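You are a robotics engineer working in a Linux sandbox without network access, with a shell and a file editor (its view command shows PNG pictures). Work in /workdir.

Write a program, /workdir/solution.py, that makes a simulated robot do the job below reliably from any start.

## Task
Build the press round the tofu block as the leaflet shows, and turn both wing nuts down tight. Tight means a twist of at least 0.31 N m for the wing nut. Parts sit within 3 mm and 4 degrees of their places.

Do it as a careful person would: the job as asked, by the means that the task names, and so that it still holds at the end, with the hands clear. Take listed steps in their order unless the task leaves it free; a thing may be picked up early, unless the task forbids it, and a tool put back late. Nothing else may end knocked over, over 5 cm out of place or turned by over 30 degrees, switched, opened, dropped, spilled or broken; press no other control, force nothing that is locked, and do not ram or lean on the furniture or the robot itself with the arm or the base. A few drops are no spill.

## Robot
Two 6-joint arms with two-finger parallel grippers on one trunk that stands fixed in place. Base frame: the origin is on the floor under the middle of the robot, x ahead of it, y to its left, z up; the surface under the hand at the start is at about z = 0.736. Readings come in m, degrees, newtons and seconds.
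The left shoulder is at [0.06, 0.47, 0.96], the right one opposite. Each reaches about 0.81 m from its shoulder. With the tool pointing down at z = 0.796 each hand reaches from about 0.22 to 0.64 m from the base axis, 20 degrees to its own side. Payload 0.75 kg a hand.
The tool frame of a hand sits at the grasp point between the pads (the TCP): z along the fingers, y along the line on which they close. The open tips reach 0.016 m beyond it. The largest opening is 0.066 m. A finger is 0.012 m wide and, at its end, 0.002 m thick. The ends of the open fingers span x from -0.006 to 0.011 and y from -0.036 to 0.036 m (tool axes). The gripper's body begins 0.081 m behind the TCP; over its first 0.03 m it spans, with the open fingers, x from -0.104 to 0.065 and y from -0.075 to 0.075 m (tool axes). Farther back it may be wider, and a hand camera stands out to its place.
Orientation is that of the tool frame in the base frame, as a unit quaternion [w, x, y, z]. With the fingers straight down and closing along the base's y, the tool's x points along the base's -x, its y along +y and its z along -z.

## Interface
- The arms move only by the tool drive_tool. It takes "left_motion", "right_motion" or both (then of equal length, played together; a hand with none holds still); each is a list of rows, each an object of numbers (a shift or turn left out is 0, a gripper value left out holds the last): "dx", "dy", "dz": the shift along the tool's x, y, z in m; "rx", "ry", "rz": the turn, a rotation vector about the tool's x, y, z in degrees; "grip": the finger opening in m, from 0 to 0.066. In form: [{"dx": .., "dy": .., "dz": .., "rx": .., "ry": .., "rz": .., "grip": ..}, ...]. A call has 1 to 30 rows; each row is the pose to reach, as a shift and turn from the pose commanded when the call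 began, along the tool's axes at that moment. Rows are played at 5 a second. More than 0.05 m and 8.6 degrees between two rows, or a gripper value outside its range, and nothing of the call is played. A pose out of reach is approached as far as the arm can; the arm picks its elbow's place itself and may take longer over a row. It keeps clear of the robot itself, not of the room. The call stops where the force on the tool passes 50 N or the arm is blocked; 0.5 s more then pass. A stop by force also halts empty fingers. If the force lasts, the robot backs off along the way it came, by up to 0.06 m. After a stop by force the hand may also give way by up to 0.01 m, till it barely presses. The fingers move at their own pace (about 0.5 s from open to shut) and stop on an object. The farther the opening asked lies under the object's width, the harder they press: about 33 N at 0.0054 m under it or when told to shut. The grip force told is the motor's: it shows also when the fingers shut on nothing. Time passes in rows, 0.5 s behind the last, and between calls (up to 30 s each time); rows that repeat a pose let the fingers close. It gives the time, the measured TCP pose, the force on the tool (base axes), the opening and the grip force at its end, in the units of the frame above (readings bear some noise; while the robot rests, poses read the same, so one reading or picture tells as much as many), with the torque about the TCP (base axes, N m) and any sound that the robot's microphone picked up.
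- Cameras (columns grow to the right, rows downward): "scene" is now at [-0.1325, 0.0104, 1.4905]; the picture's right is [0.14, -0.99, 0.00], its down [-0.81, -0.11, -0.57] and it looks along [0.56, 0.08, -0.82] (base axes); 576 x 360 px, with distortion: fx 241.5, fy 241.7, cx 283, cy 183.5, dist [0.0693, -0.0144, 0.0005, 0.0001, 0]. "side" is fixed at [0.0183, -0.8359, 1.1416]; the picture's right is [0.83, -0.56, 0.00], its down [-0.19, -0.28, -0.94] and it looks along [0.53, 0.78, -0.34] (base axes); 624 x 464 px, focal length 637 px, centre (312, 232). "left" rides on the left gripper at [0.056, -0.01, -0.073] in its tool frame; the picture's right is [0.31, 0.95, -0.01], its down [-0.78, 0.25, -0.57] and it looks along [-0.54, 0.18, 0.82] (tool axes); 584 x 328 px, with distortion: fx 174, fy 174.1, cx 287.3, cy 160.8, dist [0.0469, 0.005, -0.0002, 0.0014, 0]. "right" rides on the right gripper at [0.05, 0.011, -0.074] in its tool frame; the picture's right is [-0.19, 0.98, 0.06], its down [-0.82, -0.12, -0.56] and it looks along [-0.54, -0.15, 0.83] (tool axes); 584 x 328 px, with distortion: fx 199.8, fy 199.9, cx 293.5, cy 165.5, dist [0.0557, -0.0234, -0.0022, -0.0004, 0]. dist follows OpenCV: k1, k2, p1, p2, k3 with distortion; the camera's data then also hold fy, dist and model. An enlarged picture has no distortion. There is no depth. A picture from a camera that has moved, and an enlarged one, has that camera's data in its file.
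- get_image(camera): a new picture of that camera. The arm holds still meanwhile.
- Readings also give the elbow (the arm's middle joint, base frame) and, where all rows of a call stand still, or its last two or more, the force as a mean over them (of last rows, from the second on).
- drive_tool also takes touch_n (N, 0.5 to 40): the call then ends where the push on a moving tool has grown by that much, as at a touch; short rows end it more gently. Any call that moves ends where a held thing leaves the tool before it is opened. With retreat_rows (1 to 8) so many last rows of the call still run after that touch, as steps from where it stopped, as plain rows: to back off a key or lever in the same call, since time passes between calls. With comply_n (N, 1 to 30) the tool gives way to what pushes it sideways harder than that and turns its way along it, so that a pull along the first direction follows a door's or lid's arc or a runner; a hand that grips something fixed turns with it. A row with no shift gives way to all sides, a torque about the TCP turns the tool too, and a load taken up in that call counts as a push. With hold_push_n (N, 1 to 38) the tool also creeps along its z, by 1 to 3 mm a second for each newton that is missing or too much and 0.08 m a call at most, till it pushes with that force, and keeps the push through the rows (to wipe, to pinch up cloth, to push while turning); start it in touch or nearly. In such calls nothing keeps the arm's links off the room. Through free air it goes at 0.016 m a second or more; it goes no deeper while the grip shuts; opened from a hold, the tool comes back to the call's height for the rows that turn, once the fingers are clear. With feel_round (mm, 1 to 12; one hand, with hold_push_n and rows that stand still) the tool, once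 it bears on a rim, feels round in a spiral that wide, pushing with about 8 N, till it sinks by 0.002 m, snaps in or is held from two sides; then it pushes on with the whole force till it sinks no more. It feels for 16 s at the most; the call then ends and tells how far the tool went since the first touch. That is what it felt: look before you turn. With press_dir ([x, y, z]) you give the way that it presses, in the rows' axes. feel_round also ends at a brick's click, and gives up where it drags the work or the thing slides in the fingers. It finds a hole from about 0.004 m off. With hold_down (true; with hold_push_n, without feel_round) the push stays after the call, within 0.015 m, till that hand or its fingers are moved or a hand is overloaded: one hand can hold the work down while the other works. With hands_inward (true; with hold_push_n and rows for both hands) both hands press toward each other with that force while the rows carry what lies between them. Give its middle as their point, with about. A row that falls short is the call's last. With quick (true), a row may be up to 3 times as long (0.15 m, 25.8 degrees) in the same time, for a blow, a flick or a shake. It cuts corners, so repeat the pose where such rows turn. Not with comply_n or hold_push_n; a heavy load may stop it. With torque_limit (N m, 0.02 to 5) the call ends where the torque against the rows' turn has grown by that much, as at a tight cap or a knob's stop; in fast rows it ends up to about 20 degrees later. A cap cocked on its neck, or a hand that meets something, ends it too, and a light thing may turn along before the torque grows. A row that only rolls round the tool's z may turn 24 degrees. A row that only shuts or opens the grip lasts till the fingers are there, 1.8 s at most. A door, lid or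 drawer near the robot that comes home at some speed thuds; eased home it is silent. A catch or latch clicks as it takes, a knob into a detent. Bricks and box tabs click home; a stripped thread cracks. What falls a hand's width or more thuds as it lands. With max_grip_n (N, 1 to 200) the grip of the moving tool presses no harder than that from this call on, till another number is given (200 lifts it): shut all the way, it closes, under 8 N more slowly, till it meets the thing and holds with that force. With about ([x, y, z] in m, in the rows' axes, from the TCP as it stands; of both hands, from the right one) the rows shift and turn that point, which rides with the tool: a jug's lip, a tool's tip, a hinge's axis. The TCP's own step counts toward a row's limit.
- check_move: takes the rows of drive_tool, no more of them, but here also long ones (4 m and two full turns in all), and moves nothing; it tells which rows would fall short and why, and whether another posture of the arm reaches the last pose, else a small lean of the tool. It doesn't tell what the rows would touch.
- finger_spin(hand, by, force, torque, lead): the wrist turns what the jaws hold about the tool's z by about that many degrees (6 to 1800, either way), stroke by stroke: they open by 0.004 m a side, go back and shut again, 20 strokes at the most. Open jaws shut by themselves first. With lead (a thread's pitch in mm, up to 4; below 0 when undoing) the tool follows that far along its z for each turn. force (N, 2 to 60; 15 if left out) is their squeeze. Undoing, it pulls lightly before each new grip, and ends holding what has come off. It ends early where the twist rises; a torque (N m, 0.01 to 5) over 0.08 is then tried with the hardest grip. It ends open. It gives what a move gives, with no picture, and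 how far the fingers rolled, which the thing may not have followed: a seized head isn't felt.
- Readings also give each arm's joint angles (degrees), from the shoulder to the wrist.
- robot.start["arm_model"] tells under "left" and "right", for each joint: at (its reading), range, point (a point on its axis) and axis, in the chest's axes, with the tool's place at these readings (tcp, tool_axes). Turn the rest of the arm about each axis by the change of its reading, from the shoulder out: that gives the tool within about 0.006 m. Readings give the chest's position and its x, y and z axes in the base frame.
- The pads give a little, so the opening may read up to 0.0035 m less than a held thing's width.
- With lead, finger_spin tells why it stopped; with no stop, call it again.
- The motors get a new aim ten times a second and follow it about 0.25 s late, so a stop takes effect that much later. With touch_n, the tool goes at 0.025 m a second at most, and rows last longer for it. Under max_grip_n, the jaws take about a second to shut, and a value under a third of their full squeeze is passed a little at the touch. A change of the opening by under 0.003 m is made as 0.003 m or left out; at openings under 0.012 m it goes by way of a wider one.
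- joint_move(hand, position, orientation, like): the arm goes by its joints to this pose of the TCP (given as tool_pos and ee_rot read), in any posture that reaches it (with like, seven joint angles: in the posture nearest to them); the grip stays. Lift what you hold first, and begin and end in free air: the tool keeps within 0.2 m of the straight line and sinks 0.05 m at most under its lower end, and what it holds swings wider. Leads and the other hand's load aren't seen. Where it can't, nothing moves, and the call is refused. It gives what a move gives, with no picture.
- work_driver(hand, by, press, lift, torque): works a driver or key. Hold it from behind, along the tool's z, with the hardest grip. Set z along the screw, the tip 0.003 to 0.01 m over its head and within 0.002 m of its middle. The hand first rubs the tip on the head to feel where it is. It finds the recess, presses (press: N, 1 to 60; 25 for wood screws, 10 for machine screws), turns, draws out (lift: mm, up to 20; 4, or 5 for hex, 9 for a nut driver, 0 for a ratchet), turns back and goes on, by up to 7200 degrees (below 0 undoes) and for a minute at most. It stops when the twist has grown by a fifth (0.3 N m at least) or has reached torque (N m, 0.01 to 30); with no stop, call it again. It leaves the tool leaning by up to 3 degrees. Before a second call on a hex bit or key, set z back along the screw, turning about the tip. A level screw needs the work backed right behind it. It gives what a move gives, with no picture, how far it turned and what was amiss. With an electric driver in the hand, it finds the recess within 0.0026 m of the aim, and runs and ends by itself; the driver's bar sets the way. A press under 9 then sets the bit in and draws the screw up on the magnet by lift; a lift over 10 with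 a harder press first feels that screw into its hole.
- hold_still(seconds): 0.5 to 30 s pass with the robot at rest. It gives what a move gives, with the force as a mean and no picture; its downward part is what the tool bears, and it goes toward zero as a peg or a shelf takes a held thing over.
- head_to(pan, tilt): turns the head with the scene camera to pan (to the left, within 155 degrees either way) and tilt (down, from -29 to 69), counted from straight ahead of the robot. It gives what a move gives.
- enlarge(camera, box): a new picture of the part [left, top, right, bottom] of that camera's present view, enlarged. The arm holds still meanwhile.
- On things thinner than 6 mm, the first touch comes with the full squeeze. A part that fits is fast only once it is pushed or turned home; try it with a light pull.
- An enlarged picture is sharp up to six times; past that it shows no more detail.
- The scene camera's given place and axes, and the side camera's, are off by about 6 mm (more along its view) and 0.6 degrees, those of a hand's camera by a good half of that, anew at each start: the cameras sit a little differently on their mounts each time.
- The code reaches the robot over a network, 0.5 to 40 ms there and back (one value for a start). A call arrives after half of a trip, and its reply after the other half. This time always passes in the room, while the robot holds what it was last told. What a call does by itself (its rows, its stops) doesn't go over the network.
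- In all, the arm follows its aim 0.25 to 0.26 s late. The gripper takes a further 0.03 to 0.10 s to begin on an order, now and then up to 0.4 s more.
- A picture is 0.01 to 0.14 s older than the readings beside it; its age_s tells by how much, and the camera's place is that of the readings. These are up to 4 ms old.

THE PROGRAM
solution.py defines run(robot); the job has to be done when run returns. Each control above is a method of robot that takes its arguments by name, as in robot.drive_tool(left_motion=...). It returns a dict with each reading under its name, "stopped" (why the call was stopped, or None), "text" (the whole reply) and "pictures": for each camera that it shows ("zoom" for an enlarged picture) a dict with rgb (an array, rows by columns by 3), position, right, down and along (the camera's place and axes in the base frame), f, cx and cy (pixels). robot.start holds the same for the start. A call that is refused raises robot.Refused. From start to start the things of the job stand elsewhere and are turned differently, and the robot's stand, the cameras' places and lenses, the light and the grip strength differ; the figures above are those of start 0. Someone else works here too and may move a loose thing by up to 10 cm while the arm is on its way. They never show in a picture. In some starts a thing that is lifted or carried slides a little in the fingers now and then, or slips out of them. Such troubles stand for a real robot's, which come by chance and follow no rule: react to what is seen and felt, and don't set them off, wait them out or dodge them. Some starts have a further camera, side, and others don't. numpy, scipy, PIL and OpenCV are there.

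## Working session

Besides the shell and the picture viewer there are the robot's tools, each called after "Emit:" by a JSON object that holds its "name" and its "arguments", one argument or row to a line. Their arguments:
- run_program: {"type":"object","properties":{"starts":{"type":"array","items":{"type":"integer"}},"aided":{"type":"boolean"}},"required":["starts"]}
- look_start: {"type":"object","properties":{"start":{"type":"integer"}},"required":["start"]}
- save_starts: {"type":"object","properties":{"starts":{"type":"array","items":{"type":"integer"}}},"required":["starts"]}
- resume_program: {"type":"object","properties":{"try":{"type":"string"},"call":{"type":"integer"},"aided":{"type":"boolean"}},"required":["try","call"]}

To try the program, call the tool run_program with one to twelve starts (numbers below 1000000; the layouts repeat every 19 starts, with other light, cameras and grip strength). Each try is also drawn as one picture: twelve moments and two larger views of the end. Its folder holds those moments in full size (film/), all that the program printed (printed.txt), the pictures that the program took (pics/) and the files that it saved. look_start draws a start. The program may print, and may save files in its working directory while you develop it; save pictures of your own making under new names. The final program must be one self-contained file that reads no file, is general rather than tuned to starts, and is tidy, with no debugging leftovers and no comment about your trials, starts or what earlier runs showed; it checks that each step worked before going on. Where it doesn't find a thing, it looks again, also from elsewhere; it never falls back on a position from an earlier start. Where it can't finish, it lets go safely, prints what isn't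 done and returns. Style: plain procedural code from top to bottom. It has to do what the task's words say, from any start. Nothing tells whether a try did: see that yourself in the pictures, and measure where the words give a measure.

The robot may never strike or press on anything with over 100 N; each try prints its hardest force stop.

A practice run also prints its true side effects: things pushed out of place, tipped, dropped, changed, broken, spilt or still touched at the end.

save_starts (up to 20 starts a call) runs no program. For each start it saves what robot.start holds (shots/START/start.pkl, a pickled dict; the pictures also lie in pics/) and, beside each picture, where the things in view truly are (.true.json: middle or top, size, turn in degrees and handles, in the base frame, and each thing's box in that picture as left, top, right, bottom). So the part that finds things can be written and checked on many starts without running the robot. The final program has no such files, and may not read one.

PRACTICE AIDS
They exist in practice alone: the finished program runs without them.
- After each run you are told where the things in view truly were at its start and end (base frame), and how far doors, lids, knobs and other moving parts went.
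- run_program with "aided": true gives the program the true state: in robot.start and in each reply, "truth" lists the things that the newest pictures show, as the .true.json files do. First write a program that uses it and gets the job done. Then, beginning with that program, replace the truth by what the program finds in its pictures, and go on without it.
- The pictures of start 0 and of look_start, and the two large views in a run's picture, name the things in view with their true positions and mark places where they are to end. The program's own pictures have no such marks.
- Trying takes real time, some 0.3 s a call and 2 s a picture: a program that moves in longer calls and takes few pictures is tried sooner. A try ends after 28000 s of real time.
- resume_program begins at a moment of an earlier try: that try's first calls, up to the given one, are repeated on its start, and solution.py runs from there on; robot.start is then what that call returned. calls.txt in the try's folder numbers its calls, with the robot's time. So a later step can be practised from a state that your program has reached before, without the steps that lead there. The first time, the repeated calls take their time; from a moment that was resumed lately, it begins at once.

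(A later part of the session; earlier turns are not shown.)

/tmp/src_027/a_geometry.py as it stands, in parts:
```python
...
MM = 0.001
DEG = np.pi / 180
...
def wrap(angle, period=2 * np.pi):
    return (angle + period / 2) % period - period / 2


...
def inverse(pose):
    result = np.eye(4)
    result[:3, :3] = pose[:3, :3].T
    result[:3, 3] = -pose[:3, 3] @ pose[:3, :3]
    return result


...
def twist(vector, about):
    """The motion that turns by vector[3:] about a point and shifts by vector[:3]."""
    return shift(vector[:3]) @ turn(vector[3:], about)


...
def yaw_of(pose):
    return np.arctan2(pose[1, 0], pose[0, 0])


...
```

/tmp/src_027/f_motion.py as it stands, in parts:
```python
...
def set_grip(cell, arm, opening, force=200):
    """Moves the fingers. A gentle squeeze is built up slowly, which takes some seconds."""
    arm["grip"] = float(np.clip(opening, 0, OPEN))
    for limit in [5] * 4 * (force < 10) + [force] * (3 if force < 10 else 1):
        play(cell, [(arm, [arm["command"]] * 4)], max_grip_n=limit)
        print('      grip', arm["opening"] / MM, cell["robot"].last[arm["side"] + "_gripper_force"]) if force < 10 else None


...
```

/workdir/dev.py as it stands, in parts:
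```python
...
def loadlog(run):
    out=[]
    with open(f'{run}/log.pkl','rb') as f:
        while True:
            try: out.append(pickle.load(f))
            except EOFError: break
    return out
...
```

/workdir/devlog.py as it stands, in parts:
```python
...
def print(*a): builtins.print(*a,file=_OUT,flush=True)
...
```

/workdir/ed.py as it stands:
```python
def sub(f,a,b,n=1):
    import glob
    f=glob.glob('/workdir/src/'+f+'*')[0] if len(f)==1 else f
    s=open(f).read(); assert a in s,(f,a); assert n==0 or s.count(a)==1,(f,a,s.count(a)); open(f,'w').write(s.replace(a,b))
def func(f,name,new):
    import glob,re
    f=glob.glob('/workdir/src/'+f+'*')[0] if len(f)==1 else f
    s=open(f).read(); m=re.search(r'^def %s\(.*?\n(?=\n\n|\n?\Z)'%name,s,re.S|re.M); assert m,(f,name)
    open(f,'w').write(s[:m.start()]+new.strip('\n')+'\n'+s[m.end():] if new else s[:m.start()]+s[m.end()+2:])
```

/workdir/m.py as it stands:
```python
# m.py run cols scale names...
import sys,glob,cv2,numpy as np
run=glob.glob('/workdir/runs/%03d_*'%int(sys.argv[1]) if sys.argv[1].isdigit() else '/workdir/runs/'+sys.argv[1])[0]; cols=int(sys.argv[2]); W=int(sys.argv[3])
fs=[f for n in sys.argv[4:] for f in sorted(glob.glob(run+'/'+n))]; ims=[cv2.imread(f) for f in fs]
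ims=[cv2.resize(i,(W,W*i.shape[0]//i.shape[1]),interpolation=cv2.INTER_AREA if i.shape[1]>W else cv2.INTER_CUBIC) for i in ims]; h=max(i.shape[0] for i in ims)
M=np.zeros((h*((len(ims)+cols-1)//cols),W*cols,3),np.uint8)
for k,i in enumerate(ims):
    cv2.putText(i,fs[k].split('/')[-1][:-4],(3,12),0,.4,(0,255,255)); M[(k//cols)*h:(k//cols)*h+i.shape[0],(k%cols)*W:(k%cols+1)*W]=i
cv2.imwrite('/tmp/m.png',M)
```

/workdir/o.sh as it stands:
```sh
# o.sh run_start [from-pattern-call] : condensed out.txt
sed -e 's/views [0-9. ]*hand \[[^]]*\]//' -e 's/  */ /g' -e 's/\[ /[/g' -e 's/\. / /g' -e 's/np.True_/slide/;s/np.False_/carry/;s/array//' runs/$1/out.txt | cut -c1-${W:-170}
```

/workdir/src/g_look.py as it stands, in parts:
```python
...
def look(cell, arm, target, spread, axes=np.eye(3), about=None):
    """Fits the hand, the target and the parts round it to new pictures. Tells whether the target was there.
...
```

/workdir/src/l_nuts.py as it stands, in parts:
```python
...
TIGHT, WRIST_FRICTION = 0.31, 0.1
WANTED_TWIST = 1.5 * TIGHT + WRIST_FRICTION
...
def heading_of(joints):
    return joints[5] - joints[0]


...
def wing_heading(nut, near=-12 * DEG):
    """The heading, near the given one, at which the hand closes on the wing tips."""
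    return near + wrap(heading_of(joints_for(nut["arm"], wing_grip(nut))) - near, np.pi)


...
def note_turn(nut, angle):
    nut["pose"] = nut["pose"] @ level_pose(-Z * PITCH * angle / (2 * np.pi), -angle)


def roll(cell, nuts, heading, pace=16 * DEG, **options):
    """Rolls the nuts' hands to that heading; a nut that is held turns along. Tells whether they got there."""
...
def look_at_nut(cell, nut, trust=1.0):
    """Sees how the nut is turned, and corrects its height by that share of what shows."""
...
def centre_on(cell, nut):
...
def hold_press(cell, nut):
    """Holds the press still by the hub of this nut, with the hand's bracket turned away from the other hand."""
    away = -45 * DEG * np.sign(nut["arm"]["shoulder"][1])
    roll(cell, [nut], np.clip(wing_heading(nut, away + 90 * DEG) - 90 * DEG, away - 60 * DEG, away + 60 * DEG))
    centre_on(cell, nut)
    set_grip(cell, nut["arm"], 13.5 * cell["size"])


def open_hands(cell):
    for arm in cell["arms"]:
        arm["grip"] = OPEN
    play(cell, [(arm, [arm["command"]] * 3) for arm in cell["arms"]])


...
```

```bash
cd /workdir && grep -h "WIND" runs/028_start46/out.txt | cut -c8-140; grep -h "WIND" runs/028_start40/out.txt | grep soft | cut -c8-140 | head -4; cat > /tmp/a.py <<'E'
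from dev import *
import sys
np.set_printoptions(suppress=True,precision=1,linewidth=200)
L=loadlog('runs/'+sys.argv[1]); a,b=map(int,sys.argv[2:4]); st=int(sys.argv[4]) if len(sys.argv)>4 else 1
for name,kw,r in L:
    if a<=r['n']<=b and 'left_tool_pos' in r and (r['n']%st==0 or r['stopped']):
        print(r['n'],name[:5],*['| %d %s F%s T%.2f w%.1f g%.0f'%(len(kw.get(s+'_motion',[])),np.array(r[s+'_tool_pos'])*1e3,np.array(r[s+'_contact_force']).round(),r[s+'_ft_torque'][2],r[s+'_width']*1e3,r[s+'_gripper_force']) for s in('left','right')],'STOP' if r['stopped'] else '')
E
cp /tmp/a.py lr.py; PYTHONPATH=$PYTHONPATH:/workdir python lr.py 028_start40 1209 1264 3 | sed 's/  */ /g; s/\[ /[/g; s/\. / /g'
```

```text
 right -0.0 -0.0:0.03 0.2:0.02 1.1:0.04 1.3:0.06 1.3:0.05 1.7:0.09 2.6:0.02 3.1:0.05 3.3:0.09 3.4:0.06 soft
 right 9.8 9.8:0.09 10.1:0.24 10.2:0.27 10.6:0.38 10.7:0.39 11.1:0.44 11.4:0.43 11.6:0.45 12.4:0.46 12.5:0.44 soft
 right 13.8 13.8:0.27 13.9:0.31 14.3:0.46 14.6:0.48 14.8:0.53 15.0:0.54 15.6:0.45 15.9:0.46 16.0:0.45 16.5:0.55 soft
 right t2239 21.4 21.4:0.27 21.5:0.30 21.8:0.41 22.1:0.45 22.4:0.53 22.8:0.57
 left -1.6 -1.6:0.04 -1.6:0.24 -1.4:0.44 -1.2:0.46 -0.5:0.54 -0.3:0.34 -0.2:0.35 0.1:0.49 0.4:0.48 0.9:0.55 soft
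 left t2288 16.1 16.1:0.07 16.1:0.19 16.3:0.41 16.5:0.38 16.7:0.60
 right -0.3 -0.3:-0.02 -0.3:0.07 0.7:0.06 0.7:0.03 1.0:0.07 1.6:0.08 1.7:0.12 2.7:0.06 2.7:0.06 3.2:0.13 soft
 right t2333 5.1 5.1:0.17 5.3:0.23 5.4:0.28 5.9:0.39 5.9:0.35 6.3:0.42 6.5:0.46 6.8:0.49 7.6:0.57
 left -0.3 -0.3:0.02 -0.2:0.08 0.3:0.05 0.3:0.06 1.0:0.04 1.6:0.04 1.9:0.08 2.4:0.13 2.6:0.12 3.2:0.12 soft
 left t2370 3.6 3.6:0.04 3.7:0.22 3.8:0.41 4.0:0.47 4.2:0.59
 right t2537 0.1 0.1:-0.02 0.2:0.06 0.8:0.09 0.8:0.04 1.4:0.09 1.8:0.09 1.9:0.12 2.4:0.15 2.6:0.18 2.8:0.90
 left t2567 -0.6 -0.5:0.20 -0.5:0.17 -0.4:0.37 -0.3:0.49 -0.1:0.54 0.2:0.75
 left -1.1 -0.8:0.05 -0.8:0.01 -0.2:0.02 0.3:-0.01 0.8:0.07 0.8:0.04 1.1:0.08 1.4:0.13 2.1:0.19 2.1:0.19 soft
 right -1.4 -1.4:0.05 -1.4:0.09 -0.7:0.03 -0.3:0.08 -0.0:0.04 0.8:0.05 0.9:0.02 1.1:0.04 1.8:0.10 1.8:0.02 soft
 right 4.0 4.0:0.06 4.1:0.04 4.7:0.05 5.0:0.09 5.4:0.08 5.7:0.08 6.2:0.03 6.7:0.05 7.0:0.08 7.5:0.01 soft
 left -0.5 -0.5:0.03 -0.5:0.01 -0.2:0.07 0.3:0.03 0.7:0.08 0.5:0.10 1.1:0.07 1.4:0.08 1.8:0.02 2.5:0.08 soft
1215 drive | 7 [365 79.8 879.7] F[3 -3 0.] T-0.07 w65.9 g0 | 0 [343.3 -119.8 878.1] F[-1 -1 0.] T-0.05 w65.9 g0 
1218 drive | 5 [366.2 80.7 878.2] F[1 -2 2.] T-0.06 w65.9 g0 | 0 [343.3 -119.8 878.1] F[-2 -1 -0.] T-0.05 w65.9 g0 
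1221 drive | 0 [366.1 80.7 878.1] F[-1 -0 2.] T0.06 w15.1 g10 | 5 [341.3 -119.4 878.3] F[4 5 -1.] T0.03 w65.9 g0 
1224 drive | 0 [366.1 80.7 878.1] F[-1 1 2.] T0.08 w15.1 g9 | 3 [341 -120.9 878 ] F[-2 -2 -0.] T-0.02 w65.9 g0 
1226 drive | 0 [368.9 83.1 877.4] F[0 0 2.] T0.01 w15.1 g9 | 30 [338.1 -117.9 878.8] F[-1 0 -1.] T0.03 w23.4 g0 STOP
1227 joint | 0 [368.9 83.1 877.4] F[2 -1 -1.] T0.05 w14.8 g9 | 0 [338.1 -118 878.8] F[-2 -0 1.] T0.08 w23.4 g0 
1230 drive | 0 [368.9 83.1 877.5] F[0 -0 -1.] T0.04 w14.8 g9 | 1 [337.9 -117.6 879.1] F[-2 -4 -0.] T0.09 w23.4 g0 
1233 drive | 0 [368.9 83.1 877.5] F[-1 -0 -2.] T0.07 w14.8 g9 | 1 [339.2 -116.4 880.8] F[1 0 -1.] T0.04 w23.4 g0 
1236 drive | 0 [369 82.9 877.6] F[-0 -1 -2.] T0.04 w14.8 g9 | 1 [338.4 -116 880.9] F[0 0 1.] T0.04 w23.0 g0 
1239 drive | 0 [370.9 84.7 877.6] F[0 2 3.] T0.00 w14.8 g9 | 30 [334.6 -113.2 881.4] F[0 1 1.] T0.00 w31.0 g5 STOP
1242 drive | 0 [370.7 84.5 877.7] F[0 -0 -5.] T0.05 w14.8 g9 | 1 [336.3 -113.6 882.5] F[-2 -3 -0.] T0.06 w23.0 g1 
1245 drive | 0 [370.7 84.5 877.7] F[0 -1 -1.] T0.07 w14.8 g8 | 1 [336.7 -113.1 883.4] F[-0 -1 0.] T0.09 w22.7 g0 
1248 drive | 0 [370.7 84.5 877.7] F[-0 -1 -2.] T0.06 w14.8 g8 | 1 [337.3 -112.7 883.6] F[1 -1 -0.] T0.03 w22.7 g0 
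1251 drive | 0 [370.7 84.5 877.8] F[0 -0 -4.] T0.07 w14.8 g8 | 1 [336.7 -113 883.9] F[-1 -2 -0.] T0.01 w23.0 g0 
1252 drive | 0 [370.9 84.6 877.8] F[-0 -0 1.] T0.02 w14.8 g9 | 30 [336.6 -112.7 883.7] F[0 -0 -1.] T0.13 w23.8 g3 STOP
1254 joint | 0 [370.9 84.6 877.8] F[0 -1 1.] T0.04 w14.8 g8 | 0 [336.5 -112.8 883.7] F[-1 -2 0.] T0.10 w23.8 g3 
1257 drive | 0 [370.9 84.6 877.8] F[1 -2 -0.] T0.08 w14.8 g9 | 1 [336.4 -112.8 883.8] F[-3 -4 -1.] T0.41 w24.1 g4 
1260 drive | 0 [370.9 84.6 877.8] F[0 -0 -0.] T0.05 w14.8 g9 | 1 [336.3 -112.8 883.8] F[-2 -2 -1.] T0.64 w24.5 g5 
1263 drive | 0 [370.5 84.3 877.8] F[1 -0 -0.] T0.03 w65.5 g0 | 2 [336.6 -112.3 884.1] F[-2 -3 -1.] T-0.04 w65.9 g0 
```

```bash
cd /workdir && cat > /tmp/e.py <<'E'
from ed import *
func('l','push_wings','''
def push_wings(cell, nut, last):
    """Rolls on in small steps, beyond that heading only while the nut resists. Tells whether the twist was reached."""
    arm = nut["arm"]
    log = []
    for _ in range(90):
        resists = -arm["twist"] > 1.5 * WRIST_FRICTION
        if -arm["twist"] > WANTED_TWIST or heading_of(arm["command"]) > last and not resists:
            break
        roll(cell, [nut], heading_of(arm["command"]) + (0.5 if resists else 1) * DEG)
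        log.append('%.1f:%.2f' % ((heading_of(arm["joints"]) - last) / DEG + 12, -arm["twist"]))
    print('   WIND', arm['side'], 't%.0f' % cell['robot'].last['time'], *log)
    return -arm["twist"] > WANTED_TWIST
''')
func('l','push_tight','''
def push_tight(cell, nut, other):
    """Pushes the wings of a seated nut round, and counts how often in a row it has resisted the wanted twist."""
    arm, base = nut["arm"], cell["base"]
    before = inverse(base["pose"]) @ nut["pose"]
    hold_press(cell, other)
    touch = wing_heading(nut, 20 * DEG - arm["joints"][0]) - 40 * DEG
    roll(cell, [nut], touch - 7 * DEG)
    centre_on(cell, nut)
    set_grip(cell, arm, 24 * cell["size"])
    nut["seated"] = push_wings(cell, nut, touch + 12 * DEG)
    note_turn(nut, heading_of(arm["joints"]) - touch)
    roll(cell, [nut], heading_of(arm["command"]) - 5 * DEG)
    open_hands(cell)
    roll(cell, [nut], 0)
    look(cell, arm, base, [3 * MM, 3 * MM, 0, 0, 0, 2 * DEG])
    look_at_nut(cell, nut, 0.4)
    if abs(wrap(yaw_of(inverse(base["pose"] @ before) @ nut["pose"]), np.pi)) > 7 * DEG:
        nut["resisted"], other["resisted"] = 0, min(other["resisted"], 1)
    nut["resisted"] += nut["seated"]
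    print('   PUSHED', arm['side'], '%.0f' % (yaw_of(inverse(base["pose"] @ before) @ nut["pose"]) / -DEG), nut['resisted'])
''')
E
PYTHONPATH=$PYTHONPATH:/workdir python /tmp/e.py; grep "TRUE\|INSPECT\|PLAN\|ADJUST" runs/028_start40/out.txt | sed 's/  */ /g; s/\[ /[/g' | cut -c1-62 | head -30
```

```text
 TRUE yaw -90.0
 TRUE yaw -92.0
 INSPECT
PLAN dish 3.2 right at [-72. 24. 6.] tilt 7 lean -12 w3 o13 (n
PLAN tofu 0.0 right at [0. 0. 12.] tilt 12 lean 0 w48 o66 
 TRUE yaw -92.0 t 1.0
 INSPECT t 0.92 [-0.4 -0.8 0. ]
PLAN narrow side 0.8 left at [76. -0. 12.] tilt 0 lean 12 w11 
 TRUE yaw -92.0 t 1.0 ns 1.6
 INSPECT t 0.92 [-0. -0.9 -0. ] ns 0.98 [0.6 -0.3 0.2]
PLAN narrow side 1.9 left at [76. -0. 13.] tilt -0 lean -24 w1
 TRUE yaw -92.0 t 1.0 ns 1.6 ns 0.6
 INSPECT t 0.89 [0.1 -0.9 -0. ] ns 0.98 [0.7 -0.3 0.2] ns 1.00
PLAN wide end 1.1 right at [45. 0. 25.] tilt 0 lean 0 w12 o38 
 TRUE yaw -92.0 t 1.0 ns 1.4 ns 0.6 we 1.3
 INSPECT t 0.91 [-0.5 -0.8 0.1] ns 0.94 [0.7 0.2 -0.7] ns 1.00
ADJUST narrow side 0.8 left at [76. -0. 12.] tilt 0 lean 12 w1
 INSPECT t 0.90 [-0.2 -0.9 -0.3] ns 0.87 [0.8 -0.6 -0.1] ns 1.
PLAN wide end 1.1 right at [-45. 0. 25.] tilt 0 lean 0 w12 o38
 TRUE yaw -92.0 t 1.0 ns 1.2 ns 0.6 we 1.0 we 1.3
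 INSPECT t 0.89 [-0.1 -0.9 -0.3] ns 0.94 [0.5 0.8 -0.3] ns 1.0
PLAN wide side 0.3 left at [0. 0. 29.] tilt -12 lean -0 w12 o3
 TRUE yaw -92.0 t 1.0 ns 1.4 ns 1.3 we 0.8 we 1.4 ws 2.0
 INSPECT t 0.99 [-0.9 -0.8 0.1] ns 0.92 [1. 0. 0.] ns 1.00 [0.
PLAN wide side 1.1 left at [0. 0. 29.] tilt -24 lean -7 w12 o3
 TRUE yaw -92.0 t !(1.1 -4.0 0.0 1) ns 0.5 ns 1.2 we 0.4 we 1.
 INSPECT t 1.00 [-4.4 -0.8 0.2] ns 0.94 [0.3 -0.3 0.4] ns 1.00
PLAN narrow end 0.4 right at [10. 0. 11.] tilt -24 lean 0 w12 
 TRUE yaw -92.0 t !(1.1 -4.0 0.0 1) ns 1.9 ns 2.2 we 1.3 we 1.
 INSPECT t 1.00 [-4.3 -0.7 0.5] ns 0.84 [-0.6 -1.5 0.1] ns 0.9
```

```bash
cd /workdir && W=140 ./o.sh 028_start20 | sed -n '/PLAN bar/,/no hand/p' | grep -v "centre" | tail -32
```

```text
 sink 35.9 [0.8 -0.2 39.4 0.6 0.5 0.4]
 sink 33.7 [0.1 -0.2 37.1 0.7 0.7 0.1]
 sink 31.5 [0.6 -0.1 34.6 0.8 0.6 0 ]
 sink 29.3 [0.8 -0.4 32.4 0.9 0.8 0.2]
 sink 27.1 [1 -0.5 32.1 0.9 0.6 0 ]
 rub [0.7 -0.3 29.7 1.1 1 0.2]
 sink 26.3 [0.7 -0.3 29.6 1.1 1 0.2]
 sink 24.1 [0.7 -0.3 27.3 1.2 1.2 0.2]
 sink 21.9 [0.6 -0.5 25.3 1.2 1.3 0.3]
 sink 19.7 [-0.1 -1 20.8 0.1 -0.1 0.1]
 sink 17.5 [0.3 -0.4 19.5 0.5 -0.4 0.1]
 sink 15.3 [0.3 -0.1 17.4 0.5 -0.2 0.2]
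 sink 13.1 [0.4 -0.3 16.9 0.5 -0.2 0.2]
 rub [0.3 0.3 13.9 0.7 0.1 0.1]
 sink 11.0 [-0.1 0.1 13.2 0.7 0.2 0.1]
 sink 8.8 [0.1 -0.3 12.5 0.6 0.2 0.1]
 rub [0.7 -0.1 8.9 0.8 0.1 0.1]
 sink 5.9 [0.5 -0.7 8.3 0.5 0.1 0 ]
 sink 3.7 [-0.1 -0.7 6.8 0.6 0.5 0 ]
 sink 1.5 [-0.8 -1 4.3 0.6 0.9 0.1]
 sink -0.7 [0.2 -0.2 2.3 1 0.7 0.2]
 sink -2.9 [0.4 -0.4 1.3 0.8 0.6 0 ]
 opened 55.4
 [232] look bar m 0.32/228 moved [0.9 -1.2 -0.1 -0 0.4 -0.1]
 [232] look bar m 0.33/222 moved [-0.3 -2.5 4.4 -4.9 -1.6 -2.7]
Trouble: the bar is not in its place.
 review bar 0.74 [0 0 0.] LOST wide end 0.70 [0 0 0.] LOST dish 0.78 [0.1 0 -0 ]
 search bar [('0.70', ([435., -82., 736.])), ('0.70', array([431., -62., 736.]))]
 search wide end [('0.70', ([512., -246., 736.])), ('0.37', array([417., -36., 736.]))]
 DOUBT plate 0.6567072087041504 203
 DOUBT plate 0.6508079584350202 203
Trouble: no hand can take the bar where it is.
```

```bash
cd /workdir && W=140 ./o.sh 028_start20 | sed -n '/PLAN bar/,/sink 35.9/p' | grep -v "centre" | tail -16; ls runs/028_start20/look2*_1.jpg | tail -3 | tr '\n' ' '; a=$(ls runs/028_start20/look*_0.jpg | tail -2 | head -1 | sed 's/.*\///; s/_0.jpg//'); python m.py 028_start20 2 640 ${a}_0.jpg ${a}_1.jpg look232_0.jpg look232_1.jpg; W=130 ./o.sh 028_start40 | sed -n '/PLAN wide side 1.1/,/PLACED/p' | tail -32
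```

```text
 [178] look bar m 0.70/247 moved [-3.8 15.5 0 0 0 -0 ]
 sink 1.9 [-0.1 1 2.2 -0.4 0.1 -0.1]
 sink -0.3 [-0.6 1.2 0 -0.4 0.3 -0 ]
 pick miss [0.3 -1 -0.2 0.5 -0.2 0.1] opening 30.599999999999998 of 30.199113518002118
 [188] look bar m 0.83/219 moved [-1.4 2.5 0.1 8.4 0 3.9]
 [188] look bar m 0.82/215 moved [-3.2 7.5 1 8.5 -0.4 3.9]
 aim (0, 0, 100, 0) 0.022659372848822842
 [191] look bar m 0.79/210 moved [-0.1 0.2 -0.2 3 -0.5 0.9]
 [191] look bar m 0.78/211 moved [-0 0.3 -0.2 3.1 -1.2 0.9]
 [195] look bar m 0.80/209 moved [-0 0.7 -0 0.3 -0.3 0.1]
 [195] look bar m 0.79/206 moved [-0 2.3 -0 0.3 -0.9 0.1]
 sink 44.7 [0.1 0.2 44.2 0.6 0.1 0.1]
 sink 42.5 [0.5 0.2 44.1 0.5 -0.2 -0.1]
 sink 40.3 [0.7 -0.5 43.2 0.3 -0.1 -0.1]
 sink 38.1 [0.6 -0.4 41 0.5 0.4 0.3]
 sink 35.9 [0.8 -0.2 39.4 0.6 0.5 0.4]
runs/028_start20/look232_1.jpg PLAN wide side 1.1 left at [0 0 29.] tilt -24 lean -7 w12 o38 
 [355] look wide side m 0.99/213 moved [0.2 0.1 0 0 0 -0 ]
 centre [0.6 -0 2.5 0.3 -0 -0.2] 0.6
 sink 3.5 [-0.3 -0.5 3 -0.1 -0.5 0.1]
 sink 1.3 [-1.2 -0.4 -1.7 0 -0.1 0 ]
 centre [-1.2 -0.4 -1.7 0 -0.1 0 ] 1.3
 centre [-0.2 0.4 -3.9 0.1 -0.5 0.4] 0.5
 pick miss [0.2 -0.4 3.9 -0.1 0.5 -0.4] opening 10.399999999999999 of 11.526768734885287
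 [364] look wide side m 0.96/221 moved [-0.4 0.6 0.3 0.2 0.5 -0.5]
 aim (0, -35, 42, 0) 2.403820801064512
 [367] look wide side m 0.95/211 moved [-0 -0.2 -0.2 0.2 0.3 0.4]
 centre [-0.7 0.2 1.9 -0.1 -0.2 0.1] 0.7
 [370] look wide side m 0.93/201 moved [0.1 -0.1 0.1 0 -0.2 0.1]
 centre [1.9 0.7 1.1 -0.2 -0.5 0.2] 2.6
 centre [0.6 0.3 0.5 -0.4 -0.1 0.1] 0.9
 centre [0.4 0.5 0.4 -0.4 -0.1 0.1] 0.7
 sink 20.3 [0.6 -0.4 21.1 -0.6 -0.2 0.1]
 sink 18.1 [0.6 0.2 19.6 -0.5 -0.2 -0.1]
 sink 15.9 [-0.9 0.7 15.3 -0.3 0.3 -0 ]
 sink 13.7 [0.2 -0.5 15.1 -0.7 -0.2 -0.2]
 sink 11.5 [0.5 -0.5 13.1 -0.7 -0.1 -0 ]
 sink 9.3 [0.8 -0.8 11.9 -0.8 -0.1 0.1]
 sink 7.1 [-0.2 1.1 5.7 -0.1 0.3 -0.1]
 centre [0.3 1.1 5.7 -0.1 0.3 -0.1] 1.1
 sink 3.5 [0.4 1.3 2.2 0.1 0.3 -0 ]
 sink 1.2 [0.5 0.7 0.5 -0.1 0.3 -0.1]
 sink -1.0 [1.3 -0.4 0.8 -0.5 0.2 0 ]
 sink -3.2 [0.5 -0.4 0.1 -0.4 0.4 -0 ]
 opened 19.4
 [388] look wide side m 0.93/179 moved [-0 0.1 -0.4 0.7 0.3 0.4]
 PLACED wide side [0.3 -0.4 -0.3 0.3 0.7 0.4]
```

View /tmp/m.png

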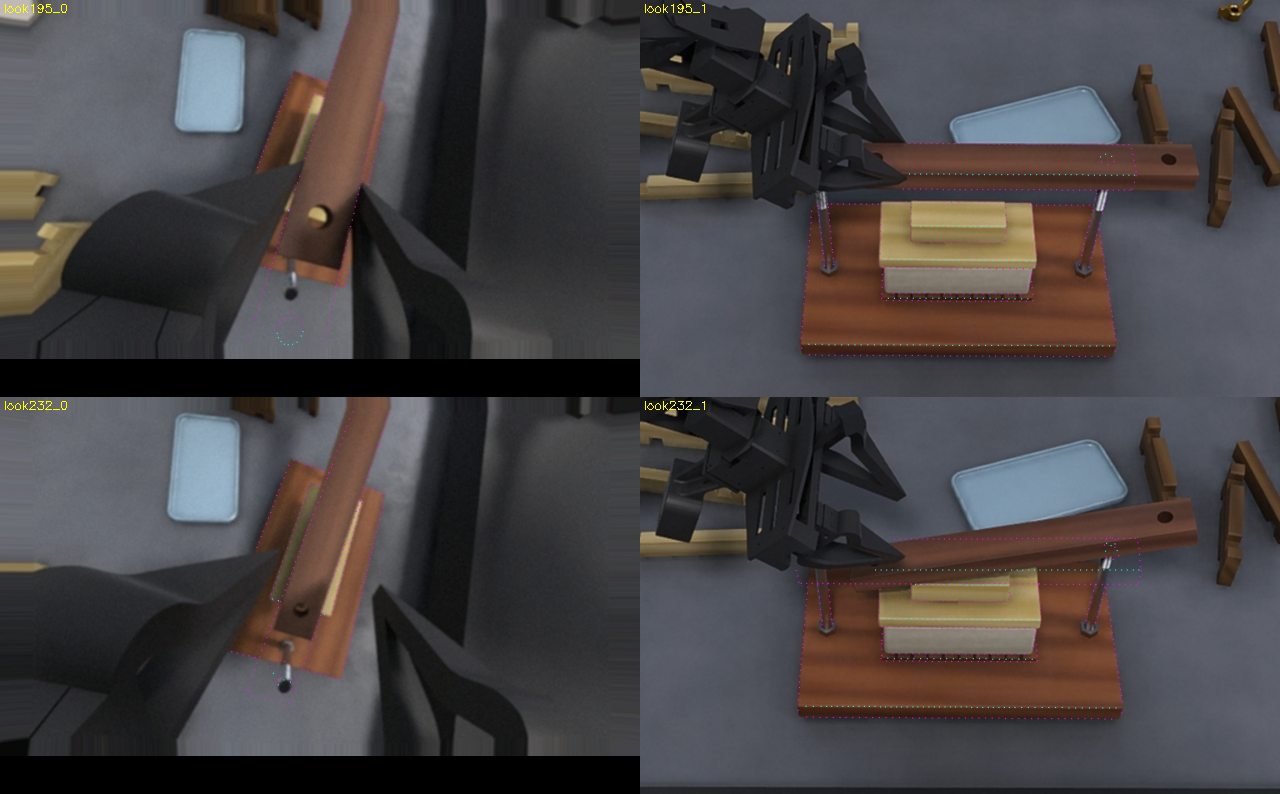

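```bash
cd /workdir && sed -n '27,287p' src/c_vision.py
```

```text
def table_grey(picture, table):
    """The colour that the bare table has in this camera."""
    rgb = cv2.blur(picture["rgb"].astype(np.float32), (3, 3))[::2, ::2]
    view = dict(pose=camera_pose(picture), f=picture["f"], centre=np.array([picture["cx"], picture["cy"]]))
    rows, columns = np.indices(rgb.shape[:2]) * 2.0
    spots = on_level(view, np.stack([columns, rows], -1), table)
    colours = rgb[(abs(spots[..., 0] - 0.48) < 0.22) & (abs(spots[..., 1]) < 0.5)] + 1
    colours = colours[colours.sum(1) > 0.6 * np.percentile(colours.sum(1), 70)]
    tints = np.log(colours[:, 0] / colours[:, 2])
    return np.median(colours[tints < np.percentile(tints, 20) + 0.12], 0)


def make_view(picture, grey, pose):
    """A picture without distortion and colour cast, with maps of how well each pixel suits each paint."""
    rgb = picture["rgb"].astype(np.float32)
    f, cx, cy = picture["f"], picture["cx"], picture["cy"]
    height, width = rgb.shape[:2]
    valid = np.ones((height, width), np.uint8)
    if np.any(picture.get("dist", 0)):
        lens = np.array([[f, 0, cx], [0, picture["fy"], cy], [0, 0, 1.0]])
        ideal = np.array([[f, 0, cx], [0, f, cy], [0, 0, 1.0]])
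        maps = cv2.initUndistortRectifyMap(lens, np.array(picture["dist"], float), None, ideal, (width, height), 5)
        rgb = cv2.remap(rgb, *maps, cv2.INTER_CUBIC, borderMode=cv2.BORDER_REPLICATE).clip(0)
        valid = cv2.remap(valid, *maps, cv2.INTER_NEAREST)
    valid = cv2.erode(valid, np.ones((7, 7), np.uint8), borderValue=0)
    picture = dict(rgb=rgb.clip(0, 255).astype(np.uint8))
    rgb = rgb / grey.astype(np.float32)
    red, green, blue = cv2.split(rgb)
    light = 0.3 * red + 0.55 * green + 0.15 * blue
    tones = cv2.merge([light, 0.7 * (red - blue), 1.2 * (green - (red + blue) / 2)])
    red, green, blue = cv2.split(cv2.GaussianBlur(rgb, (0, 0), 0.8))
    warmth = (red - blue) / (red + 0.05)
    wood = ramp(warmth, 0.2, 0.33)
    white = np.maximum(ramp(warmth, 0.04, 0.1) * ramp(red, 0.7, 1.1), ramp(light, 1.25, 1.5)) * ramp(warmth, 0.42, 0.3)
    leaf = ramp((green - red) / (green + 0.08), 0.1, 0.25) * ramp((green - blue) / (green + 0.08), -0.03, 0.04)
    plain = 1 - np.maximum(np.maximum(wood, leaf), 0.6 * white)
    cool, black = ramp(warmth, 0.02, -0.06), ramp(red, 0.95, 0.6) * (1 - wood)
    paints = np.stack([plain, wood, white, leaf, cool, black, np.full_like(red, 0.8)], -1)
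    return dict(pose=pose, f=f, centre=np.array([cx, cy]) - 0.5, tones=tones, paints=paints, valid=valid > 0,
                rgb=picture["rgb"])


def in_picture(view, pixels, depth):
    height, width = view["valid"].shape
    columns = np.clip(pixels[..., 0], 0, width - 1).astype(int)
    rows = np.clip(pixels[..., 1], 0, height - 1).astype(int)
    return view["valid"][rows, columns] & (depth > 0.02)


def read_at(image, pixels):
    spots = pixels.reshape(len(pixels), -1, 2).astype(np.float32)
    values = cv2.remap(image, spots, None, cv2.INTER_LINEAR, borderMode=cv2.BORDER_REPLICATE)
    return values.reshape(pixels.shape[:-1] + image.shape[2:])


# ---------------------------------------------------------------- fitting shapes to edges

def first_hits(eye, points, bodies):
    """Where the rays from eye through points first meet a body (1 is at the point), and the paint there."""
    reach = np.full(len(points), np.inf)
    paint = np.full(len(points), PLAIN)
    ways = unit(points - eye)
    for body in bodies:
        axes = body["pose"][:3, :3]
        start = (eye - body["pose"][:3, 3]) @ axes
        for solid in body["shape"]["solids"]:
            to_middle = axes @ (solid["middle"] - start)
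            grown = body.get("margin", 0) - solid["skin"]
            span = solid["span"] + 2 * body.get("margin", 0)
            near = np.flatnonzero(to_middle @ to_middle - (ways @ to_middle) ** 2 < span ** 2)
            if not len(near):
                continue
            outside = solid["planes"][:, :3] @ start + solid["planes"][:, 3] - grown
            rate = (points[near] - eye) @ (axes @ solid["planes"][:, :3].T)
            crossing = -outside / np.where(abs(rate) < 1e-12, 1e-12, rate)
            enter = np.where(rate < 0, crossing, 0).max(1)
            leave = np.where(rate >= 0, crossing, np.inf).min(1)
            hit = (enter < leave) & (enter < reach[near]) & (enter > 0)
            reach[near[hit]] = enter[hit]
            paint[near[hit]] = solid["paint"]
    return reach, paint


def visible_samples(view, bodies, others, spacing):
    """Points on those edges of the bodies that the view shows, about so many pixels apart."""
    eye = view["pose"][:3, 3]
    found = []
    for number, body in enumerate(bodies):
        shape = body["shape"]
        sight = unit(shape["core"] - carry_points(inverse(body["pose"]), eye))
        facing1, facing2 = -(sight * shape["face1"]).sum(1), -(sight * shape["face2"]).sum(1)
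        bisector = shape["face1"] + shape["face2"]
        flank = ~bisector.any(1)
        across = np.cross(shape["along"], sight)
        slant = np.linalg.norm(across, axis=1)
        across = unit(across) * np.where((across * bisector).sum(1) < 0, -1, 1)[:, None]
        crease = np.minimum(facing1, facing2) > 0.02
        local = shape["core"] + shape["radius"][:, None] * np.where(crease[:, None], unit(bisector), across)
        points = carry_points(body["pose"], local)
        pixels, depth = project(view, points)
        density = view["f"] / np.maximum(depth, 0.02) * MM
        stride = np.clip(np.round(spacing / (density * slant + 1e-6)), 1, 14).astype(int)
        keep = (flank | (np.maximum(facing1, facing2) > 0.02)) & (slant > 0.25) & (shape["step"] % stride == 0)
        keep = np.flatnonzero(keep & in_picture(view, pixels, depth))
        way, out = (project(view, carry_points(body["pose"], local[keep] + 1e-5 * v[keep]))[0] - pixels[keep]
                    for v in (shape["along"], across))
        normal = unit(way)[:, ::-1] * [1, -1]
        normal *= np.where((normal * out).sum(1) < 0, -1, 1)[:, None]
        found.append(dict(body=np.full(len(keep), number), local=local[keep], point=points[keep], pixel=pixels[keep],
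                          normal=normal, density=density[keep], crease=crease[keep], paint=shape["paint"][keep],
                          trust=shape["trust"][keep], line=shape["line"][keep] + 1000 * number,
                          out=across[keep] @ body["pose"][:3, :3].T))
    samples = {name: np.concatenate([one[name] for one in found]) for name in found[0]}
    count = len(samples["point"])
    beside = samples["point"] + samples["out"] * (2.5 * MM / samples["density"])[:, None]
    reach, paint = first_hits(eye, np.concatenate([samples["point"], beside]), bodies + others)
    distance = np.linalg.norm(samples["point"] - eye, axis=1)
    samples["behind"] = np.where(samples["crease"], samples["paint"], paint[count:])
    clear = (1 - reach[:count]) * distance < 0.5 * MM
    return {name: values[clear] for name, values in samples.items()}


def edge_candidates(view, samples, reach):
    """For each sample the offsets of the likeliest edges along its normal, and how good they look."""
    step = 0.5 if reach.max() < 12 else 1.0
    half = int((reach.max() + 4) / step)
    offsets = np.arange(-half, half + 1) * step
    normal = samples["normal"][:, None]
    spots = samples["pixel"][:, None] + offsets[:, None] * normal
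    tones = sum(read_at(view["tones"], spots + k * normal[..., ::-1] * [1, -1]) for k in (-1.5, 0, 1.5)) / 3
    slope = gaussian_filter1d(tones, 0.8 / step, axis=1, order=1) / step
    strength = np.linalg.norm(slope, axis=2)
    contrast = 3 * strength / (tones[..., 0] + 0.3)
    paints = read_at(view["paints"], spots)
    rows = np.arange(len(spots))
    inside = np.roll(paints[rows, :, samples["paint"]], int(2 / step), 1)
    outside = np.roll(paints[rows, :, samples["behind"]], -int(3 / step), 1)
    quality = contrast ** 2 / (contrast ** 2 + 0.1 ** 2) * (0.15 + 0.85 * inside) * (0.3 + 0.7 * outside)
    before, after = np.roll(strength, 1, 1), np.roll(strength, -1, 1)
    quality *= (strength > before) & (strength >= after) & (abs(offsets) <= reach[:, None])
    places = offsets + step * 0.5 * (before - after) / np.minimum(before + after - 2 * strength, -1e-9)
    best = np.argsort(-quality, 1)[:, :4]
    quality = np.take_along_axis(quality, best, 1)
    return np.where(quality > 0, np.take_along_axis(places, best, 1), 0), quality


def freedom(members, about, spread, axes=np.eye(3)):
    """Bodies and views that may move together. spread: the likely shifts and turns along axes, or a covariance."""
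    spread = np.array(spread, float)
    if spread.ndim == 2:
        basis = np.linalg.cholesky(spread + 1e-12 * np.eye(6))
    else:
        basis = (np.kron(np.eye(2), axes) * spread)[:, spread > 0]
    return dict(members=members, about=np.array(about), basis=basis, amount=np.zeros(basis.shape[1]))


def sliding(body, far, angle):
    return freedom([body], body["pose"][:3, 3], [far, far, 0, 0, 0, angle])


def among(thing, things):
    return any(thing is other for other in things)


def sample_rates(view, bodies, samples, freedoms):
    """How far each sample moves along its normal, in pixels, with each way in which things may move."""
    local = carry_points(inverse(view["pose"]), samples["point"])
    normal = samples["normal"]
    pull = np.c_[normal, -(normal * local[:, :2]).sum(1) / local[:, 2]] * (view["f"] / local[:, 2:])
    pull = pull @ view["pose"][:3, :3].T
    blocks = []
    for free in freedoms:
        moves = np.array([among(body, free["members"]) for body in bodies], float) - among(view, free["members"])
        rates = np.c_[pull, np.cross(samples["point"] - free["about"], pull)] @ free["basis"]
        blocks.append(rates * moves[samples["body"], None])
    return np.concatenate(blocks, 1)


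def match_edges(rates, places, quality, weight, amount, starts, blurs):
    """Improves several guesses at once while the pull of the edges is narrowed; gives the best and its doubt."""
    rates, places, quality = (v.astype(np.float32) for v in (rates, places, quality))
    size = len(amount)
    steps = starts
    for blur in blurs:
        misses = places - (steps.astype(np.float32) @ rates.T)[..., None]
        likely = quality * np.exp(-0.5 * np.minimum((misses / blur) ** 2, 40))
        total = likely.sum(2)
        pull = weight * np.minimum(total, 1) * total / (total + 0.1) / (1 + 0.3 * blur ** 2)
        miss = (likely * misses).sum(2) / (total + 1e-9)
        stiffness = (rates.T * pull[:, None]) @ rates + np.eye(size)
        steps = steps + np.linalg.solve(stiffness, ((pull * miss) @ rates - steps - amount)[..., None])[..., 0]
    scores = likely.max(2) @ np.sqrt(weight) - 0.5 * ((steps + amount) ** 2).sum(1)
    return steps[np.argmax(scores)], np.linalg.inv(stiffness[np.argmax(scores)])


def fit(views, bodies, freedoms, others=(), rounds=3, guess=True):
    """Moves what is free till the bodies' edges lie on the pictures' edges. others only hide things.

    Each body gets "seen" (its samples in sight) and "match" (the share of them that found their edge); each freedom
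    gets "doubt", the covariance that is left.
    """
    random = np.random.default_rng(0)
    size = sum(len(free["amount"]) for free in freedoms)
    doubt = np.eye(size)
    for body in bodies:
        body.update(seen=0, match=0.0)
    for view in views:
        view["match"] = 0.0
    for free in freedoms:
        free["doubt"] = free["basis"] @ free["basis"].T
    for lap in range(rounds):
        columns = []
        for number, view in enumerate(views):
            samples = visible_samples(view, bodies, list(others) + view.get("hiding", []), 9 if lap == 0 else 6)
            if len(samples["body"]) < 3:
                continue
            rates = sample_rates(view, bodies, samples, freedoms)
            spread = np.sqrt(((rates @ doubt) * rates).sum(1))
            places, quality = edge_candidates(view, samples, np.minimum(3 * spread + (5 if lap == 1 else 3), 70))
            _, line, counts = np.unique(samples["line"], return_inverse=True, return_counts=True)
            bias = 0.15 ** 2 + (np.where(samples["crease"], 0.2, 0.1) * samples["density"]) ** 2
            weight = samples["trust"] * np.where(samples["crease"], 0.4, 1) / (0.3 ** 2 + counts[line] * bias)
            columns.append((rates, places, quality, weight, spread, samples["body"], np.full(len(weight), number),
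                            samples["trust"] * np.where(samples["behind"] == samples["paint"], 0.3, 1)))
            view["last"] = (samples, places, quality)
        if not columns:
            return
        rates, places, quality, weight, spread, owner, source, worth = (np.concatenate(c) for c in zip(*columns))
        amount = np.concatenate([free["amount"] for free in freedoms])
        starts = np.zeros((1, size))
        blurs = [2.0, 1.4, 1.0, 0.8, 0.8] if lap < rounds - 1 else [1.0, 0.8, 0.8, 0.8]
        wide = np.percentile(spread, 85)
        if guess and lap == 0 and wide > 1.5:
            blur = float(np.clip(0.3 * wide, 2, 7))
            some = random.permutation(len(weight))[:300]
            guesses = random.normal(size=(3000 if wide > 5 else 400, size))
            guesses *= random.uniform(0.2, 1.3, (len(guesses), 1))
            misses = ((places[some] - (guesses @ rates[some].T)[..., None]) / blur).astype(np.float32)
            scores = (quality[some].astype(np.float32) / (1 + misses ** 2)).max(2) @ np.sqrt(weight[some])
            starts = np.r_[starts, guesses[np.argsort(-scores)[:24 if wide > 5 else 8]]]
            blurs = np.geomspace(blur * 1.2, 1.2, 9)
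        step, doubt = match_edges(rates, places, quality, weight, amount, starts, blurs)
        first = 0
        for free in freedoms:
            own = slice(first, first + len(free["amount"]))
            first = own.stop
            motion = twist(free["basis"] @ step[own], free["about"])
            free["amount"] = free["amount"] + step[own]
            free["doubt"] = free["basis"] @ doubt[own, own] @ free["basis"].T
            free["about"] = carry_points(motion, free["about"])
            for member in free["members"]:
                member["pose"] = motion @ member["pose"]
    hits = ramp((quality * np.exp(-0.5 * ((places - (rates @ step)[:, None]) / 1.3) ** 2)).max(1), 0.05, 0.4)
    for number, body in enumerate(bodies):
        own = owner == number
        body.update(seen=int(own.sum()), match=float(hits[own] @ worth[own] / (worth[own].sum() + 1e-9)))
    for number, view in enumerate(views):
        own = source == number
        view["match"] = float(hits[own] @ worth[own] / (worth[own].sum() + 1e-9))
```

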